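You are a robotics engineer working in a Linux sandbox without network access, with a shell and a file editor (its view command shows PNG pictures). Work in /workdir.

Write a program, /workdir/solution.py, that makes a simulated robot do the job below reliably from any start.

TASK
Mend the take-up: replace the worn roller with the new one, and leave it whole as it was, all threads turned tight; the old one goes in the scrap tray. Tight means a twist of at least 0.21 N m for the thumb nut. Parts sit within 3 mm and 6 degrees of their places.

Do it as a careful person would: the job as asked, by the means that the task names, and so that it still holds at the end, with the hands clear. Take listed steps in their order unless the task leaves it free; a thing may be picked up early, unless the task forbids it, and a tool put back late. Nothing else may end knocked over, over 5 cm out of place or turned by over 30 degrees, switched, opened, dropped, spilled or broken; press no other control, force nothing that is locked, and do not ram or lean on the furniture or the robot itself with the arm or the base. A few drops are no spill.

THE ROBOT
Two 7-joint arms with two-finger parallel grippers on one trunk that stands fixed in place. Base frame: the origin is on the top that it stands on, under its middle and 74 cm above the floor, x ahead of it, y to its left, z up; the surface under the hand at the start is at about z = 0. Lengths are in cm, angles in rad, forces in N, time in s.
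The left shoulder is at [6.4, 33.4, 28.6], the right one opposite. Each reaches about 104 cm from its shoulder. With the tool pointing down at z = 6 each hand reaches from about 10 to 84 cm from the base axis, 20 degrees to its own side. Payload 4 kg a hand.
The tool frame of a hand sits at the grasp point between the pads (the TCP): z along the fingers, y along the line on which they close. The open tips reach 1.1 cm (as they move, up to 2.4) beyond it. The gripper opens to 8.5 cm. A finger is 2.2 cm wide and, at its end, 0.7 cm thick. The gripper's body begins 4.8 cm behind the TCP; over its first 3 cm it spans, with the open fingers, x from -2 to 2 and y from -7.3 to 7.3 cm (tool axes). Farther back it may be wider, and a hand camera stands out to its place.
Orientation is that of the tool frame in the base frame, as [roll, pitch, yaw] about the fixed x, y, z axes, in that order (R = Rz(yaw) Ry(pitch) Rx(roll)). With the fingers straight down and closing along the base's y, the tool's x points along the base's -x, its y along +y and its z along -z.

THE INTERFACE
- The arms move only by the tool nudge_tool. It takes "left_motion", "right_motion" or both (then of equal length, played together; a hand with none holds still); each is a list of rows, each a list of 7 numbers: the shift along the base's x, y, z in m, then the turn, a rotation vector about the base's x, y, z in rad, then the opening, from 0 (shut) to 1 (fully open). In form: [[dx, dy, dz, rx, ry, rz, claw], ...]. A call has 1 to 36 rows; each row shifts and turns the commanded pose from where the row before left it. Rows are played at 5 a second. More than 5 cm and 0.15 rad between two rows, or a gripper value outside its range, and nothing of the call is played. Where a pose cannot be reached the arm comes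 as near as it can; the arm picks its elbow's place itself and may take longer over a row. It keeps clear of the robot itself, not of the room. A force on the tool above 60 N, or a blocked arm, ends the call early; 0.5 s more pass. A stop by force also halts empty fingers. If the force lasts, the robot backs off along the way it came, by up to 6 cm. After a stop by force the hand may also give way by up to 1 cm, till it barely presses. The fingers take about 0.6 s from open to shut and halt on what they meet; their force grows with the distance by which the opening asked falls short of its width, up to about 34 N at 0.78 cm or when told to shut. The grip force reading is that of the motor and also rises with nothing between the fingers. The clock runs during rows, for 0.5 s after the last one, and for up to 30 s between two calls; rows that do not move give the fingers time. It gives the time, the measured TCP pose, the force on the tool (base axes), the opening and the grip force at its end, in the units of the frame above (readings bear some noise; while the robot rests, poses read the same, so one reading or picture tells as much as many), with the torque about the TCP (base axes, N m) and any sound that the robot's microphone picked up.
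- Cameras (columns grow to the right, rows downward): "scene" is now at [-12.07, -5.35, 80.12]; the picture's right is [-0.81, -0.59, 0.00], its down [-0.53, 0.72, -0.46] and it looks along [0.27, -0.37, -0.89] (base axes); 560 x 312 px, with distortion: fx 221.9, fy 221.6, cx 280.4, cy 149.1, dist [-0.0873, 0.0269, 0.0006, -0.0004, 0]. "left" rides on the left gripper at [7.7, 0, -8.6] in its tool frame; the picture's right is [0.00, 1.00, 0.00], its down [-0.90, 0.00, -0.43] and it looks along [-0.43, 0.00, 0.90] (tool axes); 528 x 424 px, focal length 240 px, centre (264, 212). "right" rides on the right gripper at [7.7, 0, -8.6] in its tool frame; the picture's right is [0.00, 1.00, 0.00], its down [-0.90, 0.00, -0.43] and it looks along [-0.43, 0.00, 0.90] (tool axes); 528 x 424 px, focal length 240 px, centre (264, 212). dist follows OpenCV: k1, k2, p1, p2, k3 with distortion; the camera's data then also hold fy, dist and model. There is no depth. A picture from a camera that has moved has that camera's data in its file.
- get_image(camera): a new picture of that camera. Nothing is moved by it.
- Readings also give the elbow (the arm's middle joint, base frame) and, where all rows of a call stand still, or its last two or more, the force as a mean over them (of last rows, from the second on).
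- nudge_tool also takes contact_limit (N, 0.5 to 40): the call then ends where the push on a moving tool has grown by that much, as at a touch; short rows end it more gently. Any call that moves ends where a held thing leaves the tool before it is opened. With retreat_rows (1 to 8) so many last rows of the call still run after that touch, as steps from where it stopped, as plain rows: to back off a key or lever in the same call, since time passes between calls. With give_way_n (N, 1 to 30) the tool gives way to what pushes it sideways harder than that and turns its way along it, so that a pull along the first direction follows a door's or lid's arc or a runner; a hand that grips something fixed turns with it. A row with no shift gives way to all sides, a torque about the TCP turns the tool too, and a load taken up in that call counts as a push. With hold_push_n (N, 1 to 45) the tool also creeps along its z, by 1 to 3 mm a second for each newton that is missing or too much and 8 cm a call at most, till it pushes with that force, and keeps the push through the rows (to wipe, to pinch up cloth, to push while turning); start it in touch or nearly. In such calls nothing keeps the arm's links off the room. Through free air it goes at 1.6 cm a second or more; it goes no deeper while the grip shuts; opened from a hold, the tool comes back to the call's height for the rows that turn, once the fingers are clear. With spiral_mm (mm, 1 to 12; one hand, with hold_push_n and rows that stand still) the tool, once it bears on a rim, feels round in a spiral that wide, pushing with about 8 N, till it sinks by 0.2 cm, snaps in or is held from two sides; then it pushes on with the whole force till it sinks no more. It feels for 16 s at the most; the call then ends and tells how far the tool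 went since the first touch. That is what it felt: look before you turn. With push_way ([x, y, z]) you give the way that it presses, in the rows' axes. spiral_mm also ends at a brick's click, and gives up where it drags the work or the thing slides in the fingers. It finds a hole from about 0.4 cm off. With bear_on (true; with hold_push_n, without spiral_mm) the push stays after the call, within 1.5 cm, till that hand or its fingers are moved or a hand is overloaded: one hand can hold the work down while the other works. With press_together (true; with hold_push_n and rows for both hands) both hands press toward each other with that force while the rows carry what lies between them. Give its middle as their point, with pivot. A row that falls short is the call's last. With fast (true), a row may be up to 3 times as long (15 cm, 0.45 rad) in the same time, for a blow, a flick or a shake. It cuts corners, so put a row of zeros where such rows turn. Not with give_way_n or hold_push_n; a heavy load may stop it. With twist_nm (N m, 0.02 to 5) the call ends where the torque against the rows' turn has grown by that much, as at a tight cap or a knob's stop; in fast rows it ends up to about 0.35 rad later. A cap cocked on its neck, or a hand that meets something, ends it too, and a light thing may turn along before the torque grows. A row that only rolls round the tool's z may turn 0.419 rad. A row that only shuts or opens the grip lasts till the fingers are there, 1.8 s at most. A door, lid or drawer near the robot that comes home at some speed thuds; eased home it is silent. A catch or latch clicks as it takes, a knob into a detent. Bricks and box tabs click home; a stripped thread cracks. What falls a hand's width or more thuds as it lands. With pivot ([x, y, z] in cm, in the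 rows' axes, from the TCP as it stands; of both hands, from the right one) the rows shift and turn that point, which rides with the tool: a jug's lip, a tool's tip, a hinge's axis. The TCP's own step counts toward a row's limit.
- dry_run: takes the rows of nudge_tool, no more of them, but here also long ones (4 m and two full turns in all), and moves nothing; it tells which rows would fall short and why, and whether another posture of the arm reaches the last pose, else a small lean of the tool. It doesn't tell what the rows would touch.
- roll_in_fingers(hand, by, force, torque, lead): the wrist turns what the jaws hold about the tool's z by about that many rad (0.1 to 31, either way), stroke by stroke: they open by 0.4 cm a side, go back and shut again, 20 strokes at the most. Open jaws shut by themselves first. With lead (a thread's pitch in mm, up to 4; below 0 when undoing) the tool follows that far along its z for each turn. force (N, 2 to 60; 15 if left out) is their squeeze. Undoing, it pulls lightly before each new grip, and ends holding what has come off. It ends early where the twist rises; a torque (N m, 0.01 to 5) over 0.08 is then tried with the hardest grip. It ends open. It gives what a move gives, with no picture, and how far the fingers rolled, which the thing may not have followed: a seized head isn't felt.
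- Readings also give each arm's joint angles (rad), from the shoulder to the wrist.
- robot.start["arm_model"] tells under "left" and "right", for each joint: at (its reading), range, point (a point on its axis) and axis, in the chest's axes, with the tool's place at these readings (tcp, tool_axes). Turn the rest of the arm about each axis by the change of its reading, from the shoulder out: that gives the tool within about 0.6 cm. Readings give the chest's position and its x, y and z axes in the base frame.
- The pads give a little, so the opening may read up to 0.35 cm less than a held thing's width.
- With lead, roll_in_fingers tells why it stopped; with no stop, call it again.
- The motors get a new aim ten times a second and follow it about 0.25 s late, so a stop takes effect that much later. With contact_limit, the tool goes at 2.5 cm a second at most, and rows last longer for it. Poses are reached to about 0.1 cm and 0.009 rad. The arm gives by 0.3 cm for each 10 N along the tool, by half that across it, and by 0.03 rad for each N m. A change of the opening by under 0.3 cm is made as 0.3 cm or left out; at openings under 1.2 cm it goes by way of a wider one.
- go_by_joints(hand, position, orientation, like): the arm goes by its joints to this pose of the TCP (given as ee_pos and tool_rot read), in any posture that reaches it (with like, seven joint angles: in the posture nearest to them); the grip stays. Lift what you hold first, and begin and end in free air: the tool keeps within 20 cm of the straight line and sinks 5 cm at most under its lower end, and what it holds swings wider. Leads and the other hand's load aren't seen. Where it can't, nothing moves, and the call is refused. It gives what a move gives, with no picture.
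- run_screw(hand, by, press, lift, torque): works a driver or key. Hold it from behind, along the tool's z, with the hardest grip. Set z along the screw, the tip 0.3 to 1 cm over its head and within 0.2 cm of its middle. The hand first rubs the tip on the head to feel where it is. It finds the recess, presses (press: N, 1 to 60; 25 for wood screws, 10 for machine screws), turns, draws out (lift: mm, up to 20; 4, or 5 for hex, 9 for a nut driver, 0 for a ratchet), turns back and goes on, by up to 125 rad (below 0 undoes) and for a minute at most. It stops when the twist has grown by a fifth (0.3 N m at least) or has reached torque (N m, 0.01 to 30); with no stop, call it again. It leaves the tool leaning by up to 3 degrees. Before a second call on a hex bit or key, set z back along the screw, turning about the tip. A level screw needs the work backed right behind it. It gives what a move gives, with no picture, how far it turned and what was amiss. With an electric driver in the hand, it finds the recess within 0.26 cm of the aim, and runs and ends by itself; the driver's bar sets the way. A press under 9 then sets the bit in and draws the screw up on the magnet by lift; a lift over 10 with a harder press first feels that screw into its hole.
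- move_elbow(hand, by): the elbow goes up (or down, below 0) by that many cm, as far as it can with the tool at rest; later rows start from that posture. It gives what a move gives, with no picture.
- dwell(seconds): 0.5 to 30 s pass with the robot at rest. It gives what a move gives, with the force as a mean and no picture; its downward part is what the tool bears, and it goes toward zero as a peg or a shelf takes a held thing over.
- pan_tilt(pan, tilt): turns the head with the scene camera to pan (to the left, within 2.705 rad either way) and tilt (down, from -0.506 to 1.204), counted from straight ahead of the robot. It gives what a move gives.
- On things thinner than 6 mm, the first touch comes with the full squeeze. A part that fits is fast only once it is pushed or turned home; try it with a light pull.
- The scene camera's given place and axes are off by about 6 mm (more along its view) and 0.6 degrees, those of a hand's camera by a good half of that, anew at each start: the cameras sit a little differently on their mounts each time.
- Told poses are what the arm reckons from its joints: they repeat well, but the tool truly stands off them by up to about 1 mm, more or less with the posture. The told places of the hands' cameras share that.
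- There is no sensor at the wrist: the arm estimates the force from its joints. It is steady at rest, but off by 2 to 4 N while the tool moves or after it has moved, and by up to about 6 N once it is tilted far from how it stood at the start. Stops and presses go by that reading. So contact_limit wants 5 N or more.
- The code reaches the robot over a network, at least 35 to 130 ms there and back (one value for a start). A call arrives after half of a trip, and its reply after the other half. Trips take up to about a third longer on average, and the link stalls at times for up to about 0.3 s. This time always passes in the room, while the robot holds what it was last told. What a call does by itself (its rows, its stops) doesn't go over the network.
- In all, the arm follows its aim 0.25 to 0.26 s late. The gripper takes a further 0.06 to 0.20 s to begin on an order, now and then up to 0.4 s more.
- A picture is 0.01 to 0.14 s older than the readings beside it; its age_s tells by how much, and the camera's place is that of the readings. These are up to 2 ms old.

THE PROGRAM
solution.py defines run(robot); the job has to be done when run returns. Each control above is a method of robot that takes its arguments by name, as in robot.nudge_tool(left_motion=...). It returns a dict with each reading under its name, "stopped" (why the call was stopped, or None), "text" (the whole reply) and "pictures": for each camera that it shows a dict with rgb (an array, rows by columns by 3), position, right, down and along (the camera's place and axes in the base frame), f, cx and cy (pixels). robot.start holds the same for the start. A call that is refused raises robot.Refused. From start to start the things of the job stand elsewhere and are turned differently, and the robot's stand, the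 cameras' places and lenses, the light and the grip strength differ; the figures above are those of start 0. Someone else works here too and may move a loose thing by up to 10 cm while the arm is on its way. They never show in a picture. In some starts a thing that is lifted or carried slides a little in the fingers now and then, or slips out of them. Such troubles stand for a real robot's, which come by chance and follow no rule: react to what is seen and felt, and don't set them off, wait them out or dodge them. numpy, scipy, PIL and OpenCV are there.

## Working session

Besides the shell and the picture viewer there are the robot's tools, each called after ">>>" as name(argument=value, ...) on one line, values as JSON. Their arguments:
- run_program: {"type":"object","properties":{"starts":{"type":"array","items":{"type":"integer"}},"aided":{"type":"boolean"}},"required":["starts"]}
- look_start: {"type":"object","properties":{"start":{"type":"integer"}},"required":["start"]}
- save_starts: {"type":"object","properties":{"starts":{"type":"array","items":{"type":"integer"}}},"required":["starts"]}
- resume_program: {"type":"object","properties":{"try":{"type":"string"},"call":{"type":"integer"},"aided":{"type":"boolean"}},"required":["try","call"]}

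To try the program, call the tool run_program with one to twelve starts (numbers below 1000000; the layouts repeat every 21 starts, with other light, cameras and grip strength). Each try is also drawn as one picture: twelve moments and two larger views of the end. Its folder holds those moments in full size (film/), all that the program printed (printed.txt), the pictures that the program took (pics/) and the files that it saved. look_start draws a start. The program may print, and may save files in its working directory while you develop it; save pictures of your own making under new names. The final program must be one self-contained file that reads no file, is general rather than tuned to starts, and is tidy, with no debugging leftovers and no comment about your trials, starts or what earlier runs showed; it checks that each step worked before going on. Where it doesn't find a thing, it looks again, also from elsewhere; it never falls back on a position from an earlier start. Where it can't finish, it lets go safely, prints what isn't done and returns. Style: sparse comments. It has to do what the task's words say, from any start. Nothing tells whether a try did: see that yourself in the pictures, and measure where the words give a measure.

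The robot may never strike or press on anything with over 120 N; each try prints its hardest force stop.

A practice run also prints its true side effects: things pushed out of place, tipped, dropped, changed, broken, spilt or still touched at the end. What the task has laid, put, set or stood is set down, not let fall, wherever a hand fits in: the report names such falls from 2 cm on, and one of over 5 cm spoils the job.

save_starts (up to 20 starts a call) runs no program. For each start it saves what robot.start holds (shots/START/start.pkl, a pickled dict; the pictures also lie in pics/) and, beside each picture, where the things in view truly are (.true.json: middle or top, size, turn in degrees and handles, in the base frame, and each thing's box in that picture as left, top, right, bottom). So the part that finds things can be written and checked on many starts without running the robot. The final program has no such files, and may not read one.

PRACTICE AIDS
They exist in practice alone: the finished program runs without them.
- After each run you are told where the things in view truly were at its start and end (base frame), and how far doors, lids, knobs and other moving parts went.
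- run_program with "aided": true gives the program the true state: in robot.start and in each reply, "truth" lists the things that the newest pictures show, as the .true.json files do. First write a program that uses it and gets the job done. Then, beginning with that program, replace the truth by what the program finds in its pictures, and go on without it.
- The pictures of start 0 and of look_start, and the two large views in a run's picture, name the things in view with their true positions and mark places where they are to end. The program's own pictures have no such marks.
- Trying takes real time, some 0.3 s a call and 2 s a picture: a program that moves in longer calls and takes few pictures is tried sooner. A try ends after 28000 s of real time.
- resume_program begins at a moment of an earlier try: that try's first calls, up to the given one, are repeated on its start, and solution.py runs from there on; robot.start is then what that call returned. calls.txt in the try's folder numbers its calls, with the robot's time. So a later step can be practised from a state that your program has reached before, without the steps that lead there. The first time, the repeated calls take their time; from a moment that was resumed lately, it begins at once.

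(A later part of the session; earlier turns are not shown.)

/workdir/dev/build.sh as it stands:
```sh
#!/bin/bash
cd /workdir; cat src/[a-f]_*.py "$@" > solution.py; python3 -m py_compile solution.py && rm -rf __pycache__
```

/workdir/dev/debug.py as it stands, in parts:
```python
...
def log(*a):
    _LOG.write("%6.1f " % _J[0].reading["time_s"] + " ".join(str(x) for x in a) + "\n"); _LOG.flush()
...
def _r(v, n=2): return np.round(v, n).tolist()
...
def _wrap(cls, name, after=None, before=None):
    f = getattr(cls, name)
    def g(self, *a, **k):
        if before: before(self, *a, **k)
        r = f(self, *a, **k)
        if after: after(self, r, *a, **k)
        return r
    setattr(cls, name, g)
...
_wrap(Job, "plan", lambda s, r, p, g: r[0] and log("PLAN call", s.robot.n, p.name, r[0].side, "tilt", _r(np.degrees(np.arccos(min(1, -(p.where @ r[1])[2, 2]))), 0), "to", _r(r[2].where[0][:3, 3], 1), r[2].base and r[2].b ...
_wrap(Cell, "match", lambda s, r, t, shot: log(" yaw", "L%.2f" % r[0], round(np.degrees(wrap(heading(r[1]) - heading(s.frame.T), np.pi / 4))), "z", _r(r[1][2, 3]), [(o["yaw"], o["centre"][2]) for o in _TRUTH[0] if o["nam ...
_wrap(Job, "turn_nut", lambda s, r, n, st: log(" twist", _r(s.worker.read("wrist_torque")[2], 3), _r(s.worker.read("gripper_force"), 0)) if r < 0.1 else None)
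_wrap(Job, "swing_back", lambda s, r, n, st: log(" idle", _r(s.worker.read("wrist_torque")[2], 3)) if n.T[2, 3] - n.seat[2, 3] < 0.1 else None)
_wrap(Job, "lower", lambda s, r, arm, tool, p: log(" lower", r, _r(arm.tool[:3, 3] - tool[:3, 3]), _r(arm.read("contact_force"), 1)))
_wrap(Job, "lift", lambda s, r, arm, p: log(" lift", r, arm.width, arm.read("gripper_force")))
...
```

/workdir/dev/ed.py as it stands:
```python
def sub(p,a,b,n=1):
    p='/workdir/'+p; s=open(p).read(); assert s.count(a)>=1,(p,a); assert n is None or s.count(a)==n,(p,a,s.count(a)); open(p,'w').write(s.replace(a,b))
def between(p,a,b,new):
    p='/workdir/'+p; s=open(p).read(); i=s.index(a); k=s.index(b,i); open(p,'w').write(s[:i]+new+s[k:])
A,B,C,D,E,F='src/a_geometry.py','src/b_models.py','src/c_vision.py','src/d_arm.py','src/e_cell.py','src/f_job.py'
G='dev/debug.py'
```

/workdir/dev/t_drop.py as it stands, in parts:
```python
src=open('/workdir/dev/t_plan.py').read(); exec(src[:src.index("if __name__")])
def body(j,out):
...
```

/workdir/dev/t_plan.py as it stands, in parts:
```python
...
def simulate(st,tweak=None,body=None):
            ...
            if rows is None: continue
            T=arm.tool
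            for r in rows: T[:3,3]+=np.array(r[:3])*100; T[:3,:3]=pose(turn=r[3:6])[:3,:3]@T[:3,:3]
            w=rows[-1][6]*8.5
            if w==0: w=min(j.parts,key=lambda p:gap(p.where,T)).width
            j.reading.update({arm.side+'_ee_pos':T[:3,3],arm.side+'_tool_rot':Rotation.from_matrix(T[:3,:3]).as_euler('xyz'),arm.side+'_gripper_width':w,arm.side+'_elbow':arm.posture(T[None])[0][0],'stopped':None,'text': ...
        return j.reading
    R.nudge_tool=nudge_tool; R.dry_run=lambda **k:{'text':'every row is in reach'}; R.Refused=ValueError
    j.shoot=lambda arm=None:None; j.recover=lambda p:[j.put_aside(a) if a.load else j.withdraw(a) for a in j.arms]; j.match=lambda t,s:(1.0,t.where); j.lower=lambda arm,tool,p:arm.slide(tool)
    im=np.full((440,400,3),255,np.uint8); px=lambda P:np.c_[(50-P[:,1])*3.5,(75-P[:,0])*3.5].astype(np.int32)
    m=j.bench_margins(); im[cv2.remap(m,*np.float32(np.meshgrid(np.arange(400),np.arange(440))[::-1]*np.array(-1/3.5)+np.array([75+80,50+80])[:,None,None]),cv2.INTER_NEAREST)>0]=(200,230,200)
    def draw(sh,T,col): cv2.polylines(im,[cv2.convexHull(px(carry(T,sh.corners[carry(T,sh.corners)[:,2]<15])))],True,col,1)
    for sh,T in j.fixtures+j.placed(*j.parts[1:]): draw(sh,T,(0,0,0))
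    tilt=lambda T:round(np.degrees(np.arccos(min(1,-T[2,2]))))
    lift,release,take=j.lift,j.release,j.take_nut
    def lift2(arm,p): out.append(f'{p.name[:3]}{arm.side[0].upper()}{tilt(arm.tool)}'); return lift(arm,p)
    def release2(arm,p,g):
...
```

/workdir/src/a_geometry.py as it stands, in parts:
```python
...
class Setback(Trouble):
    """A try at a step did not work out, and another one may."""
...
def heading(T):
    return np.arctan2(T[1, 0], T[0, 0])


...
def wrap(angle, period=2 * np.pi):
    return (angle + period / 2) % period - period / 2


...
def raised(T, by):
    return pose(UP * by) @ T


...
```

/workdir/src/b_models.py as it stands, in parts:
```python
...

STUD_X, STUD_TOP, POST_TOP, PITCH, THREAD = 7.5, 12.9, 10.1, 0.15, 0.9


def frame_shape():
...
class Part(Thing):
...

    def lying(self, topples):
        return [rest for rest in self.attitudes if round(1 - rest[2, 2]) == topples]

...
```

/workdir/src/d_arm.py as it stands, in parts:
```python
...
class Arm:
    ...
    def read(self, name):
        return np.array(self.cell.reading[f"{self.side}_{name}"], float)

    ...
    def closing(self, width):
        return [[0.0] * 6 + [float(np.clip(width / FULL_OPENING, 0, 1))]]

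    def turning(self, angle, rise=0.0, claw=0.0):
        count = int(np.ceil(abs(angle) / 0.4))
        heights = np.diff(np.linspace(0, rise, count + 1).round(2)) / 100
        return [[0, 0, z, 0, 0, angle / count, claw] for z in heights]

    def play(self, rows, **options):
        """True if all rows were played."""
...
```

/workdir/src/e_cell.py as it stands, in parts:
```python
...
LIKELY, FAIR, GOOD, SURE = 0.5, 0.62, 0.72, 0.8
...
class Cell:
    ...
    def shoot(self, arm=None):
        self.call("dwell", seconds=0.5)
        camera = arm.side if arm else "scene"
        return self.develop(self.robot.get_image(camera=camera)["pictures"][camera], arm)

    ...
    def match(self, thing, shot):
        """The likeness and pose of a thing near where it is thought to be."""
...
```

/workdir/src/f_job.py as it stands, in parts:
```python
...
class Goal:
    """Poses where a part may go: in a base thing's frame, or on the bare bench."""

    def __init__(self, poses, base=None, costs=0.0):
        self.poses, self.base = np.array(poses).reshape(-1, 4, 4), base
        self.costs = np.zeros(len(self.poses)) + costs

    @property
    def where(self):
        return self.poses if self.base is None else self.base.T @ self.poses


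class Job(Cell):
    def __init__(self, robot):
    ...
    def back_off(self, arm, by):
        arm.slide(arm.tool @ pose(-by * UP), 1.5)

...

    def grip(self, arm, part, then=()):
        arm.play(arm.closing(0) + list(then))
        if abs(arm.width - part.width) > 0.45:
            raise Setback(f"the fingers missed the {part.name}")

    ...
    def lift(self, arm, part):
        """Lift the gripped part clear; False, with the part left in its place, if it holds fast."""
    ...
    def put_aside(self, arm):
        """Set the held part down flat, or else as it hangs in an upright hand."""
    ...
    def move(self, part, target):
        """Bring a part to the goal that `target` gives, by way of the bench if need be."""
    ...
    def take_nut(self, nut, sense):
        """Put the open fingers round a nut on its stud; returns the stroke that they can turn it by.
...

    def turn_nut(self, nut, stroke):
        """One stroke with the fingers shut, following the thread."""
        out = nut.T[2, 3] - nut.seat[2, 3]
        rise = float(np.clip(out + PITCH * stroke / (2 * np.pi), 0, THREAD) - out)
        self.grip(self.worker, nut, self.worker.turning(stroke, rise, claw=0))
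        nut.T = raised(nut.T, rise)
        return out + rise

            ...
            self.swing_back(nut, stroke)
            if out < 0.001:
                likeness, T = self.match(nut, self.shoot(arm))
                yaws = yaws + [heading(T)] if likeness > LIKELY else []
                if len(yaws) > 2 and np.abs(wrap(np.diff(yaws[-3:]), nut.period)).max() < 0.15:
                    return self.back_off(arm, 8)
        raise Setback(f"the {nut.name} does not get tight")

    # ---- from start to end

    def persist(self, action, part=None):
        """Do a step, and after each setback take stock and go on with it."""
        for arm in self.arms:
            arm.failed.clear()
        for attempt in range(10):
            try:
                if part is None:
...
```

```bash
cd /workdir && grep " TW " runs/034_start38/log.txt | cut -c1-190
```

```text
1063.1 TW 0.9 0.1 True -67 -0.12 -0.06 
1068.0 TW 0.87 0.15 True -68 -0.16 -0.02 
1073.2 TW 0.84 0.2 True -68 -0.14 -0.11 
1078.5 TW 0.82 0.25 True -68 -0.1 -0.15 
1083.8 TW 0.79 0.1 True -68 -0.03 -0.18 
1089.4 TW 0.76 0.15 False -61 -0.19 -0.2 stopped in row 3 (left hand): the torque grew by the amount asked; the commanded pose is now the measured one
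1094.8 TW 0.73 0.2 True -67 -0.18 -0.13 
1099.8 TW 0.71 0.25 True -67 -0.08 -0.11 
1105.1 TW 0.68 0.1 True -68 -0.1 -0.13 
1110.2 TW 0.65 0.15 True -67 -0.03 -0.09 
1115.2 TW 0.62 0.2 True -68 -0.16 -0.15 
1120.2 TW 0.59 0.25 True -68 -0.12 -0.17 
1125.4 TW 0.56 0.1 True -67 -0.16 -0.2 
1130.2 TW 0.54 0.15 True -67 -0.08 -0.02 
1134.8 TW 0.51 0.2 True -68 -0.07 -0.1 
1139.8 TW 0.48 0.25 True -68 -0.15 -0.1 
1144.4 TW 0.45 0.1 False -7 -0.21 -0.11 stopped in row 2 (left hand): the torque grew by the amount asked; the commanded pose is now the measured one
1149.0 TW 0.45 0.15 True -68 -0.08 -0.15 
1153.5 TW 0.42 0.2 True -68 -0.09 -0.18 
1158.2 TW 0.39 0.25 True -68 -0.01 -0.11 
1162.9 TW 0.36 0.1 False -24 -0.2 -0.19 stopped in row 2 (left hand): the torque grew by the amount asked; the commanded pose is now the measured one
1167.0 TW 0.35 0.15 True -68 -0.03 -0.11 
1172.2 TW 0.33 0.2 True -68 -0.19 -0.17 
1177.1 TW 0.3 0.3 True -68 -0.04 -0.15 
1182.2 TW 0.27 0.3 True -68 -0.14 -0.11 
1186.8 TW 0.24 0.3 True -68 -0.2 -0.07 
1192.4 TW 0.21 0.3 True -68 -0.13 -0.16 
1197.5 TW 0.18 0.3 True -68 -0.2 -0.1 
1203.2 TW 0.16 0.3 True -68 -0.11 -0.18 
1208.5 TW 0.13 0.3 True -68 -0.03 -0.25 
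1213.7 TW 0.1 0.3 True -68 -0.22 -0.04 
1218.7 TW 0.07 0.3 True -68 -0.16 -0.2 
1223.8 TW 0.04 0.3 True -68 -0.23 -0.19 
1229.9 TW 0.01 0.3 False -57 -0.11 -0.43 stopped in row 3 (left hand): the torque grew by the amount asked; the commanded pose is now the measured one
1233.8 TW 0.0 0.2 False -1 -0.11 -0.38 stopped in row 1 (left hand): the torque grew by the amount asked; the commanded pose is now the measured one
1237.4 TW 0.0 0.25 False -1 -0.03 -0.29 stopped in row 1 (left hand): the torque grew by the amount asked; the commanded pose is now the measured one
1241.0 TW 0.0 0.3 False -2 -0.2 -0.49 stopped in row 1 (left hand): the torque grew by the amount asked; the commanded pose is now the measured one
1244.4 TW 0.0 0.35 False -1 -0.41 -0.43 stopped in row 1 (left hand): the torque grew by the amount asked; the commanded pose is now the measured one
1248.7 TW 0.0 0.4 True -67 -0.15 0.39 
1254.8 TW 0.0 0.5 True -67 0.05 0.4 
1260.3 TW 0.0 0.6 True -67 -0.15 0.3 
1265.4 TW 0.0 0.7 True -67 -0.42 0.39 
1271.3 TW 0.0 0.8 True -67 -0.17 0.42 
1275.6 TW 0.0 0.3 False -2 -0.39 -0.33 stopped in row 1 (left hand): the torque grew by the amount asked; the commanded pose is now the measured one
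1279.3 TW 0.0 0.4 False -1 0.01 -0.32 stopped in row 1 (left hand): the torque grew by the amount asked; the commanded pose is now the measured one
1283.4 TW 0.0 0.5 False -5 -0.46 -0.54 stopped in row 2 (left hand): the torque grew by the amount asked; the commanded pose is now the measured one
```

```bash
cd /workdir && grep -h " yaw L" runs/033_start*/log.txt | awk '{print $6}' | sort -n | awk '{a[NR]=$1} END{print a[1],a[int(NR*0.05)],a[int(NR/2)],a[int(NR*0.95)],a[NR],NR}'; grep -h " yaw L" runs/033_start*/log.txt | awk '{print $3}' | sort | head -3; python3 - <<'EOF'
exec(open('dev/ed.py').read())
sub(B,"STUD_X, STUD_TOP, POST_TOP, PITCH, THREAD = 7.5, 12.9, 10.1, 0.15, 0.9\n","STUD_X, STUD_TOP, POST_TOP, PITCH, THREAD = 7.5, 12.9, 10.1, 0.15, 0.9\nTIGHT = 0.21  # N m\n")
sub(B,'''    def lying(self''','''    @property
    def proud(self):
        """How far it stands above its seat."""
        return self.T[2, 3] - self.seat[2, 3]

    def lying(self''')
sub(F,'''    def grip(self, arm, part, then=()):
        arm.play(arm.closing(0) + list(then))
''','''    def grip(self, arm, part, then=(), **options):
        arm.play(arm.closing(0) + list(then), **options)
''')
between(F,'    def turn_nut(self','    # ---- from start to end','''    def turn_nut(self, nut, stroke, **options):
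        """One stroke with the fingers shut, following the thread; returns how far they turned."""
        def rise(angle):
            return float(np.clip(nut.proud + PITCH * angle / (2 * np.pi), 0, THREAD) - nut.proud)

        arm, before = self.worker, heading(self.worker.tool)
        self.grip(arm, nut, arm.turning(stroke, rise(stroke), claw=0), **options)
        turned = wrap(heading(arm.tool) - before) if self.reading["stopped"] else stroke
        nut.T = raised(nut.T, rise(turned))
        return turned

    def swing_back(self, nut, turned):
        arm = self.worker
        opening = arm.closing(nut.width + 1.2)
        arm.play(opening + arm.turning(-turned, claw=opening[0][6]))

    def take_off(self, nut):
        if nut.holder is not self.frame:
            return self.move(nut, self.free_places)
        stroke = self.take_nut(nut, 1)
        for _ in range(int(2 * np.pi * (THREAD / PITCH + 2) / stroke)):
            turned = self.turn_nut(nut, stroke)
            if nut.proud > THREAD - 0.001 and self.lift(self.worker, nut):
                return self.put_aside(self.worker)
            self.swing_back(nut, turned)
        raise Setback(f"the {nut.name} does not come off")

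    def run_down(self, nut, stroke):
        """Turn a nut down its thread; True once the twist rises well past what counts as tight."""
        for _ in range(int(2 * np.pi * (THREAD / PITCH + 3) / -stroke)):
            turned = self.turn_nut(nut, stroke, twist_nm=1.25 * TIGHT)
            tight = "torque" in (self.reading["stopped"] or "") and nut.proud < 0.25
            self.swing_back(nut, turned)
            if tight:
                return True
        return False

    def stands_fast(self, nut, stroke):
        """Turn on with the hardest grip; True once the nut is seen to stay on its seat as the fingers slip."""
        seen = []
        for _ in range(12):
            likeness, T = self.match(nut, self.shoot(self.worker))
            seen = seen[-2:] + [(heading(T), T[2, 3])] if likeness > LIKELY else []
            if len(seen) == 3:
                yaws, heights = np.transpose(seen)
                if np.abs(wrap(np.diff(yaws), nut.period)).max() < 0.15:
                    return np.median(heights) < nut.seat[2, 3] + 0.35
            self.swing_back(nut, self.turn_nut(nut, stroke))
        return False

    def screw_on(self, nut):
        self.move(nut, self.in_frame)
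        stroke = self.take_nut(nut, -1)
        if not (self.run_down(nut, stroke) and self.stands_fast(nut, stroke)):
            raise Setback(f"the {nut.name} does not get tight")
        self.back_off(self.worker, 8)

''')
sub(D,"count = int(np.ceil(abs(angle) / 0.4))","count = int(abs(angle) / 0.4) + 1")
sub(G,'== "screw_on"','== "stands_fast"')
sub(G,'''lambda s, r, n, st: log(" twist", _r(s.worker.read("wrist_torque")[2], 3), _r(s.worker.read("gripper_force"), 0)) if r < 0.1 else None)''','''lambda s, r, n, st, **k: log(" twist", _r(s.worker.read("wrist_torque")[2], 3), _r(s.worker.read("gripper_force"), 0), _r(np.degrees(r), 0), _r(n.proud)) if n.proud < 0.03 or abs(r - st) > 0.01 else None)''')
sub(G,'''_wrap(Job, "swing_back", lambda s, r, n, st: log(" idle", _r(s.worker.read("wrist_torque")[2], 3)) if n.T[2, 3] - n.seat[2, 3] < 0.1 else None)\n''','')
sub('dev/t_plan.py',"j.shoot=lambda","j.run_down=lambda n,s:setattr(n,'T',n.seat) or True; j.shoot=lambda")
EOF
sed -n '/def take_nut/,/def turn_nut/p' src/f_job.py | head -5; dev/build.sh dev/debug.py
```

```text
12.29 12.3 12.39 12.47 12.51 59
L0.69
L0.75
L0.76
    def take_nut(self, nut, sense):
        """Put the open fingers round a nut on its stud; returns the stroke that they can turn it by.

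        A stroke is a whole number of the nut's lobes and a half, so that it shows if the nut follows.
        """
```

>>> run_program(starts=[44,45,46,47,48,49,51,52,53,54,55,56], aided=true)

```text
start 44: the program ran to its end; ended at 1053 s after 550 calls; force stops 0; side effects: none; picture: runs/035_start44/film.png
truly, at the start (base frame, cm): take-up frame middle [14.4, -8.2, 6.5], turned -74.0 degrees; new roller middle [2.3, -46.4, 2.1], turned -102.0 degrees; steel roller middle [14.4, -8.2, 7.9], turned -74.0 degrees; bridge bar middle [14.4, -8.2, 10.7], turned -74.0 degrees; thumb nut middle [12.3, -1.0, 12.4], turned -74.0 degrees; thumb nut middle [16.5, -15.4, 12.4], turned -74.0 degrees; worn roller middle [14.4, -8.2, 3.7], turned -74.0 degrees; scrap tray top [25.8, -51.0, 0.4], turned -90.0 degrees; take-up leaflet middle [49.6, -18.9, 13.3], turned -84.0 degrees; scrap tray middle [25.8, -51.0, 1.4], turned -90.0 degrees
truly, at the end (base frame, cm): take-up frame middle [14.3, -8.2, 6.5], turned -73.0 degrees; new roller middle [14.3, -8.3, 3.7], turned -73.0 degrees; steel roller middle [14.2, -8.2, 7.9], turned -73.0 degrees; bridge bar middle [14.3, -8.2, 10.7], turned -73.0 degrees; thumb nut middle [12.1, -1.0, 12.4], turned -127.0 degrees; thumb nut middle [16.5, -15.4, 12.4], turned -59.0 degrees; worn roller middle [25.8, -51.0, 2.5], turned -90.0 degrees; scrap tray top [25.8, -51.0, 0.4], turned -90.0 degrees; take-up leaflet middle [49.6, -18.9, 13.3], turned -84.0 degrees; scrap tray middle [25.8, -51.0, 1.4], turned -90.0 degrees
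1049 The take-up is mended.

start 45: the program ran to its end; ended at 576 s after 352 calls; force stops 0; side effects: none; picture: runs/035_start45/film.png
truly, at the start (base frame, cm): take-up frame middle [12.5, -17.0, 6.5], turned -17.0 degrees; new roller middle [25.0, -54.7, 2.1], turned -37.0 degrees; steel roller middle [12.5, -17.0, 7.9], turned -17.0 degrees; bridge bar middle [12.5, -17.0, 10.7], turned -17.0 degrees; thumb nut middle [5.3, -14.7, 12.4], turned -17.0 degrees; thumb nut middle [19.7, -19.2, 12.4], turned -17.0 degrees; scrap tray top [47.2, -39.0, 0.4], turned -45.0 degrees; take-up leaflet middle [48.5, -5.9, 13.3], turned -50.0 degrees; scrap tray middle [47.2, -39.0, 1.4], turned -45.0 degrees
truly, at the end (base frame, cm): take-up frame middle [12.5, -17.0, 6.5], turned -17.0 degrees; new roller middle [19.9, 6.1, 2.1], turned 60.0 degrees; steel roller middle [28.0, -8.0, 2.1], turned -60.0 degrees; bridge bar middle [32.0, -30.0, 0.6], turned -150.0 degrees; thumb nut middle [37.9, -18.0, 1.1], turned -13.0 degrees; worn roller middle [47.2, -39.0, 2.5], turned -45.0 degrees; scrap tray top [47.2, -39.0, 0.4], turned -45.0 degrees; take-up leaflet middle [48.5, -5.9, 13.3], turned -50.0 degrees
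437 Trying again: the worn roller slipped out of the fingers.
556 Trying again: the right arm cannot get out of the way.
558 Trying again: the right arm cannot get out of the way.
560 Trying again: the right arm cannot get out of the way.
561 Trying again: the right arm cannot get out of the way.
563 Trying again: the right arm cannot get out of the way.
565 Trying again: the right arm cannot get out of the way.
567 Trying again: the right arm cannot get out of the way.
569 Trying again: the right arm cannot get out of the way.
571 Trying again: the right arm cannot get out of the way.
573 Trying again: the right arm cannot get out of the way.
573 Stopped: the step went wrong too often. Not done: put in the new roller; put in the steel roller; put in the bridge bar; screw the second thumb nut on tight; screw the first thumb nut on tight.

start 46: the program ran to its end; ended at 1056 s after 495 calls; force stops 0; side effects: none; picture: runs/035_start46/film.png
truly, at the start (base frame, cm): take-up frame middle [13.3, -16.7, 6.5], turned -16.0 degrees; new roller middle [38.0, -45.9, 2.1], turned -32.0 degrees; steel roller middle [13.3, -16.7, 7.9], turned -16.0 degrees; bridge bar middle [13.3, -16.7, 10.7], turned -16.0 degrees; thumb nut middle [6.1, -14.6, 12.4], turned -16.0 degrees; thumb nut middle [20.5, -18.8, 12.4], turned -16.0 degrees; scrap tray top [47.2, -39.0, 0.4], turned -45.0 degrees; take-up leaflet middle [51.6, -16.9, 13.3], turned -43.0 degrees; scrap tray middle [47.2, -39.0, 1.4], turned -45.0 degrees
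truly, at the end (base frame, cm): take-up frame middle [13.3, -16.7, 6.5], turned -16.0 degrees; new roller middle [13.3, -16.7, 3.7], turned -16.0 degrees; steel roller middle [13.4, -16.7, 7.9], turned -16.0 degrees; bridge bar middle [13.3, -16.8, 10.7], turned -16.0 degrees; thumb nut middle [6.1, -14.6, 12.4], turned -4.0 degrees; thumb nut middle [20.5, -18.8, 12.4], turned 88.0 degrees; worn roller middle [47.2, -39.0, 2.5], turned -45.0 degrees; scrap tray top [47.2, -39.0, 0.4], turned -45.0 degrees; take-up leaflet middle [51.6, -16.9, 13.3], turned -43.0 degrees
1050 The take-up is mended.

start 47: the program ran to its end; ended at 1107 s after 572 calls; force stops 0; side effects: none; picture: runs/035_start47/film.png
truly, at the start (base frame, cm): take-up frame middle [14.5, -19.7, 6.5], turned -65.0 degrees; new roller middle [31.3, -46.5, 2.1], turned -20.0 degrees; steel roller middle [14.5, -19.7, 7.9], turned -65.0 degrees; bridge bar middle [14.5, -19.7, 10.7], turned -65.0 degrees; thumb nut middle [11.4, -12.9, 12.4], turned -65.0 degrees; thumb nut middle [17.6, -26.5, 12.4], turned -65.0 degrees; worn roller middle [14.5, -19.7, 3.7], turned -65.0 degrees; scrap tray top [47.2, -39.0, 0.4], turned -45.0 degrees; take-up leaflet middle [48.0, -5.5, 13.3], turned -39.0 degrees; scrap tray middle [47.2, -39.0, 1.4], turned -45.0 degrees
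truly, at the end (base frame, cm): take-up frame middle [14.5, -19.7, 6.5], turned -65.0 degrees; new roller middle [14.5, -19.7, 3.7], turned -66.0 degrees; steel roller middle [14.5, -19.7, 7.9], turned -66.0 degrees; bridge bar middle [14.4, -19.7, 10.7], turned -65.0 degrees; thumb nut middle [11.4, -12.9, 12.4], turned -135.0 degrees; thumb nut middle [17.6, -26.6, 12.4], turned -95.0 degrees; worn roller middle [47.2, -39.0, 2.5], turned -45.0 degrees; scrap tray top [47.2, -39.0, 0.4], turned -45.0 degrees; take-up leaflet middle [48.0, -5.5, 13.3], turned -39.0 degrees
1102 The take-up is mended.

start 48: the program ran to its end; ended at 1098 s after 575 calls; force stops 0; side effects: none; picture: runs/035_start48/film.png
truly, at the start (base frame, cm): take-up frame middle [12.8, -19.1, 6.5], turned -56.0 degrees; new roller middle [20.9, -42.7, 2.1], turned -65.0 degrees; steel roller middle [12.8, -19.1, 7.9], turned -56.0 degrees; bridge bar middle [12.8, -19.1, 10.7], turned -56.0 degrees; thumb nut middle [8.6, -12.9, 12.4], turned -56.0 degrees; thumb nut middle [17.0, -25.3, 12.4], turned -56.0 degrees; worn roller middle [12.8, -19.1, 3.7], turned -56.0 degrees; scrap tray top [47.2, -39.0, 0.4], turned -45.0 degrees; scrap tray middle [47.2, -39.0, 1.4], turned -45.0 degrees; take-up leaflet middle [51.6, -18.4, 13.3], turned -48.0 degrees
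truly, at the end (base frame, cm): take-up frame middle [12.8, -19.1, 6.5], turned -56.0 degrees; new roller middle [12.8, -19.2, 3.7], turned -56.0 degrees; steel roller middle [12.8, -19.2, 7.9], turned -56.0 degrees; bridge bar middle [12.9, -19.1, 10.7], turned -55.0 degrees; thumb nut middle [8.6, -12.9, 12.4], turned 50.0 degrees; thumb nut middle [17.0, -25.3, 12.4], turned 65.0 degrees; worn roller middle [47.3, -39.0, 2.5], turned -44.0 degrees; scrap tray top [47.2, -39.0, 0.4], turned -45.0 degrees; take-up leaflet middle [51.6, -18.4, 13.3], turned -48.0 degrees; scrap tray middle [47.2, -39.0, 1.4], turned -45.0 degrees
1091 The take-up is mended.

start 49: the program ran to its end; ended at 1039 s after 541 calls; force stops 0; side effects: none; picture: runs/035_start49/film.png
truly, at the start (base frame, cm): take-up frame middle [10.0, -15.5, 6.5], turned -65.0 degrees; new roller middle [18.4, -47.8, 2.1], turned -27.0 degrees; steel roller middle [10.0, -15.5, 7.9], turned -65.0 degrees; bridge bar middle [10.0, -15.5, 10.7], turned -65.0 degrees; thumb nut middle [6.8, -8.7, 12.4], turned -65.0 degrees; thumb nut middle [13.2, -22.3, 12.4], turned -65.0 degrees; worn roller middle [10.0, -15.5, 3.7], turned -65.0 degrees; scrap tray top [47.2, -39.0, 0.4], turned -45.0 degrees; take-up leaflet middle [44.4, -4.1, 13.3], turned -38.0 degrees; scrap tray middle [47.2, -39.0, 1.4], turned -45.0 degrees
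truly, at the end (base frame, cm): take-up frame middle [9.9, -15.5, 6.5], turned -65.0 degrees; new roller middle [9.9, -15.5, 3.7], turned -65.0 degrees; steel roller middle [9.9, -15.6, 7.9], turned -65.0 degrees; bridge bar middle [9.9, -15.5, 10.7], turned -66.0 degrees; thumb nut middle [6.8, -8.7, 12.4], turned 41.0 degrees; thumb nut middle [13.0, -22.3, 12.4], turned 0.0 degrees; worn roller middle [47.2, -38.9, 2.5], turned -45.0 degrees; scrap tray top [47.2, -39.0, 0.4], turned -45.0 degrees; take-up leaflet middle [44.4, -4.1, 13.3], turned -38.0 degrees; scrap tray middle [47.2, -39.0, 1.4], turned -45.0 degrees
1033 The take-up is mended.

start 51: the program ran to its end; ended at 1284 s after 609 calls; force stops 0; side effects: none; picture: runs/035_start51/film.png
truly, at the start (base frame, cm): take-up frame middle [14.8, -18.3, 6.5], turned -35.0 degrees; new roller middle [29.5, -49.3, 2.1], turned -33.0 degrees; steel roller middle [14.8, -18.3, 7.9], turned -35.0 degrees; bridge bar middle [14.8, -18.3, 10.7], turned -35.0 degrees; thumb nut middle [8.7, -14.0, 12.4], turned -35.0 degrees; thumb nut middle [20.9, -22.7, 12.4], turned -35.0 degrees; scrap tray top [47.2, -39.0, 0.4], turned -45.0 degrees; take-up leaflet middle [43.3, -7.5, 13.3], turned -38.0 degrees; scrap tray middle [47.2, -39.0, 1.4], turned -45.0 degrees
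truly, at the end (base frame, cm): take-up frame middle [14.8, -18.3, 6.5], turned -36.0 degrees; new roller middle [14.8, -18.3, 3.7], turned -35.0 degrees; steel roller middle [14.8, -18.3, 7.9], turned -35.0 degrees; bridge bar middle [14.9, -18.3, 10.7], turned -36.0 degrees; thumb nut middle [8.7, -13.9, 12.4], turned 47.0 degrees; thumb nut middle [20.9, -22.7, 12.4], turned 73.0 degrees; worn roller middle [47.4, -39.0, 2.5], turned -45.0 degrees; scrap tray top [47.2, -39.0, 0.4], turned -45.0 degrees; take-up leaflet middle [43.3, -7.5, 13.3], turned -38.0 degrees; scrap tray middle [47.2, -39.0, 1.4], turned -45.0 degrees
915 Trying again: the first thumb nut slipped out of the fingers.
solution.py:1813: RuntimeWarning: invalid value encountered in arccos
  return "at %s err %s yaw %.1f tilt %.1f/%s" % (_r(W[:3, 3], 1), _r(d), np.degrees(wrap(heading(W) - np.radians(o["yaw"]), t.period)), np.degrees(np.arccos(min(1, W[2, 2]))), o.get("tilt"))
1279 The take-up is mended.

start 52: the program ran to its end; ended at 1025 s after 553 calls; force stops 0; side effects: none; picture: runs/035_start52/film.png
truly, at the start (base frame, cm): take-up frame middle [14.4, -17.7, 6.5], turned -76.0 degrees; new roller middle [26.6, -34.4, 2.1], turned -7.0 degrees; steel roller middle [14.4, -17.7, 7.9], turned -76.0 degrees; bridge bar middle [14.4, -17.7, 10.7], turned -76.0 degrees; thumb nut middle [12.6, -10.4, 12.4], turned -76.0 degrees; thumb nut middle [16.3, -25.0, 12.4], turned -76.0 degrees; worn roller middle [14.4, -17.7, 3.7], turned -76.0 degrees; scrap tray top [47.2, -39.0, 0.4], turned -45.0 degrees; take-up leaflet middle [51.6, -14.7, 13.3], turned -40.0 degrees; scrap tray middle [47.2, -39.0, 1.4], turned -45.0 degrees
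truly, at the end (base frame, cm): take-up frame middle [14.5, -17.7, 6.5], turned -76.0 degrees; new roller middle [14.4, -17.7, 3.7], turned -77.0 degrees; steel roller middle [14.4, -17.6, 7.9], turned -76.0 degrees; bridge bar middle [14.5, -17.6, 10.7], turned -76.0 degrees; thumb nut middle [12.6, -10.4, 12.4], turned -66.0 degrees; thumb nut middle [16.3, -24.9, 12.4], turned -135.0 degrees; worn roller middle [47.2, -39.0, 2.5], turned -45.0 degrees; scrap tray top [47.2, -39.0, 0.4], turned -45.0 degrees; take-up leaflet middle [51.6, -14.7, 13.3], turned -40.0 degrees; scrap tray middle [47.2, -39.0, 1.4], turned -45.0 degrees
1019 The take-up is mended.

start 53: the program ran to its end; ended at 1108 s after 528 calls; force stops 0; side effects: none; picture: runs/035_start53/film.png
truly, at the start (base frame, cm): take-up frame middle [15.0, -19.7, 6.5], turned -49.0 degrees; new roller middle [22.7, -42.8, 2.1], turned -26.0 degrees; steel roller middle [15.0, -19.7, 7.9], turned -49.0 degrees; bridge bar middle [15.0, -19.7, 10.7], turned -49.0 degrees; thumb nut middle [10.1, -14.0, 12.4], turned -49.0 degrees; thumb nut middle [19.9, -25.4, 12.4], turned -49.0 degrees; worn roller middle [15.0, -19.7, 3.7], turned -49.0 degrees; scrap tray top [47.2, -39.0, 0.4], turned -45.0 degrees; take-up leaflet middle [45.1, -4.8, 13.3], turned -48.0 degrees; scrap tray middle [47.2, -39.0, 1.4], turned -45.0 degrees
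truly, at the end (base frame, cm): take-up frame middle [15.0, -19.7, 6.5], turned -49.0 degrees; new roller middle [15.0, -19.7, 3.7], turned -49.0 degrees; steel roller middle [15.0, -19.8, 7.9], turned -49.0 degrees; bridge bar middle [15.0, -19.8, 10.7], turned -49.0 degrees; thumb nut middle [10.1, -14.0, 12.4], turned 144.0 degrees; thumb nut middle [19.9, -25.4, 12.4], turned 61.0 degrees; worn roller middle [47.4, -39.1, 2.5], turned -45.0 degrees; scrap tray top [47.2, -39.0, 0.4], turned -45.0 degrees; take-up leaflet middle [45.1, -4.8, 13.3], turned -48.0 degrees
484 Trying again: the worn roller slipped out of the fingers.
573 Trying again: the new roller sits badly in the fingers.
725 Trying again: the second thumb nut is not where it was.
1104 The take-up is mended.

start 54: the program ran to its end; ended at 1096 s after 551 calls; force stops 0; side effects: none; picture: runs/035_start54/film.png
truly, at the start (base frame, cm): take-up frame middle [14.1, -17.8, 6.5], turned -32.0 degrees; new roller middle [21.0, -48.5, 2.1], turned -62.0 degrees; steel roller middle [14.1, -17.8, 7.9], turned -32.0 degrees; bridge bar middle [14.1, -17.8, 10.7], turned -32.0 degrees; thumb nut middle [7.7, -13.9, 12.4], turned -32.0 degrees; thumb nut middle [20.5, -21.8, 12.4], turned -32.0 degrees; worn roller middle [14.1, -17.8, 3.7], turned -32.0 degrees; scrap tray top [47.2, -39.0, 0.4], turned -45.0 degrees; take-up leaflet middle [45.4, -8.4, 13.3], turned -52.0 degrees; scrap tray middle [47.2, -39.0, 1.4], turned -45.0 degrees
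truly, at the end (base frame, cm): take-up frame middle [14.1, -17.8, 6.5], turned -32.0 degrees; steel roller middle [14.1, -17.8, 7.9], turned -32.0 degrees; bridge bar middle [14.1, -17.9, 10.7], turned -32.0 degrees; thumb nut middle [7.7, -13.8, 12.4], turned 167.0 degrees; thumb nut middle [20.5, -21.8, 12.4], turned 76.0 degrees; worn roller middle [47.2, -39.0, 2.5], turned -45.0 degrees; scrap tray top [47.2, -39.0, 0.4], turned -45.0 degrees; take-up leaflet middle [45.4, -8.4, 13.3], turned -52.0 degrees
546 Trying again: the left arm cannot get at the new roller.
548 Trying again: the left arm cannot get at the new roller.
552 Trying again: the left arm cannot get at the new roller.
557 Trying again: the left arm cannot get at the new roller.
561 Trying again: the left arm cannot get at the new roller.
566 Trying again: the left arm cannot get at the new roller.
1092 The take-up is mended.

start 55: the program ran to its end; ended at 1922 s after 860 calls; force stops 0; side effects: none; picture: runs/035_start55/film.png
truly, at the start (base frame, cm): take-up frame middle [12.8, -15.2, 6.5], turned -42.0 degrees; new roller middle [20.7, -42.6, 2.1], turned -18.0 degrees; steel roller middle [12.8, -15.2, 7.9], turned -42.0 degrees; bridge bar middle [12.8, -15.2, 10.7], turned -42.0 degrees; thumb nut middle [7.2, -10.2, 12.4], turned -42.0 degrees; thumb nut middle [18.4, -20.2, 12.4], turned -42.0 degrees; scrap tray top [47.2, -39.0, 0.4], turned -45.0 degrees; take-up leaflet middle [41.0, -5.4, 13.3], turned -40.0 degrees; scrap tray middle [47.2, -39.0, 1.4], turned -45.0 degrees
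truly, at the end (base frame, cm): take-up frame middle [12.9, -15.1, 6.5], turned -42.0 degrees; new roller middle [12.9, -15.1, 3.7], turned -42.0 degrees; steel roller middle [24.0, -34.2, 2.1], turned 150.0 degrees; bridge bar middle [12.9, -15.2, 10.7], turned -42.0 degrees; thumb nut middle [7.4, -10.0, 12.4], turned 61.0 degrees; thumb nut middle [18.4, -20.1, 12.4], turned 67.0 degrees; worn roller middle [47.3, -39.1, 2.5], turned -45.0 degrees; scrap tray top [47.2, -39.0, 0.4], turned -45.0 degrees; take-up leaflet middle [41.0, -5.4, 13.3], turned -40.0 degrees
426 Trying again: the steel roller did not stay where it was put.
566 Trying again: the steel roller is not where it was.
616 Trying again: the steel roller is not where it was.
809 Trying again: the steel roller is not where it was.
1082 Trying again: the steel roller is not where it was.
1368 Trying again: the steel roller is not where it was.
1916 The take-up is mended.

start 56: the program ran to its end; ended at 41 s after 68 calls; force stops 0; side effects: none; picture: runs/035_start56/film.png
truly, at the start (base frame, cm): take-up frame middle [11.6, -16.1, 6.5], turned -13.0 degrees; new roller middle [35.3, -47.3, 2.1], turned -24.0 degrees; steel roller middle [11.6, -16.1, 7.9], turned -13.0 degrees; bridge bar middle [11.6, -16.1, 10.7], turned -13.0 degrees; thumb nut middle [4.3, -14.4, 12.4], turned -13.0 degrees; thumb nut middle [18.9, -17.9, 12.4], turned -13.0 degrees; scrap tray top [47.2, -39.0, 0.4], turned -45.0 degrees; take-up leaflet middle [31.9, -6.3, 13.3], turned -45.0 degrees; scrap tray middle [47.2, -39.0, 1.4], turned -45.0 degrees
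truly, at the end (base frame, cm): take-up frame middle [11.6, -16.1, 6.5], turned -13.0 degrees; new roller middle [35.3, -47.3, 2.1], turned -24.0 degrees; steel roller middle [11.6, -16.1, 7.9], turned -13.0 degrees; bridge bar middle [11.6, -16.1, 10.7], turned -13.0 degrees; thumb nut middle [4.3, -14.4, 12.4], turned -13.0 degrees; thumb nut middle [18.9, -17.9, 12.4], turned -13.0 degrees; scrap tray top [47.2, -39.0, 0.4], turned -45.0 degrees; scrap tray middle [47.2, -39.0, 1.4], turned -45.0 degrees; take-up leaflet middle [31.9, -6.3, 13.3], turned -45.0 degrees
0 Trying again: the right arm cannot get out of the way.
0 Trying again: the right arm cannot get out of the way.
0 Trying again: the right arm cannot get out of the way.
0 Trying again: the right arm cannot get out of the way.
0 Trying again: the right arm cannot get out of the way.
0 Trying again: the right arm cannot get out of the way.
0 Trying again: the right arm cannot get out of the way.
0 Trying again: the right arm cannot get out of the way.
0 Trying again: the right arm cannot get out of the way.
0 Trying again: the right arm cannot get out of the way.
0 Stopped: the step went wrong too often. Not done: take a close look at them; take off the first thumb nut; take off the second thumb nut; take out the bridge bar; take out the steel roller; put the worn roller in the scrap tray; put in the new roller; put in the steel roller; put in the bridge bar; screw the second thumb nut on tight; screw the first thumb nut on tight.
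```

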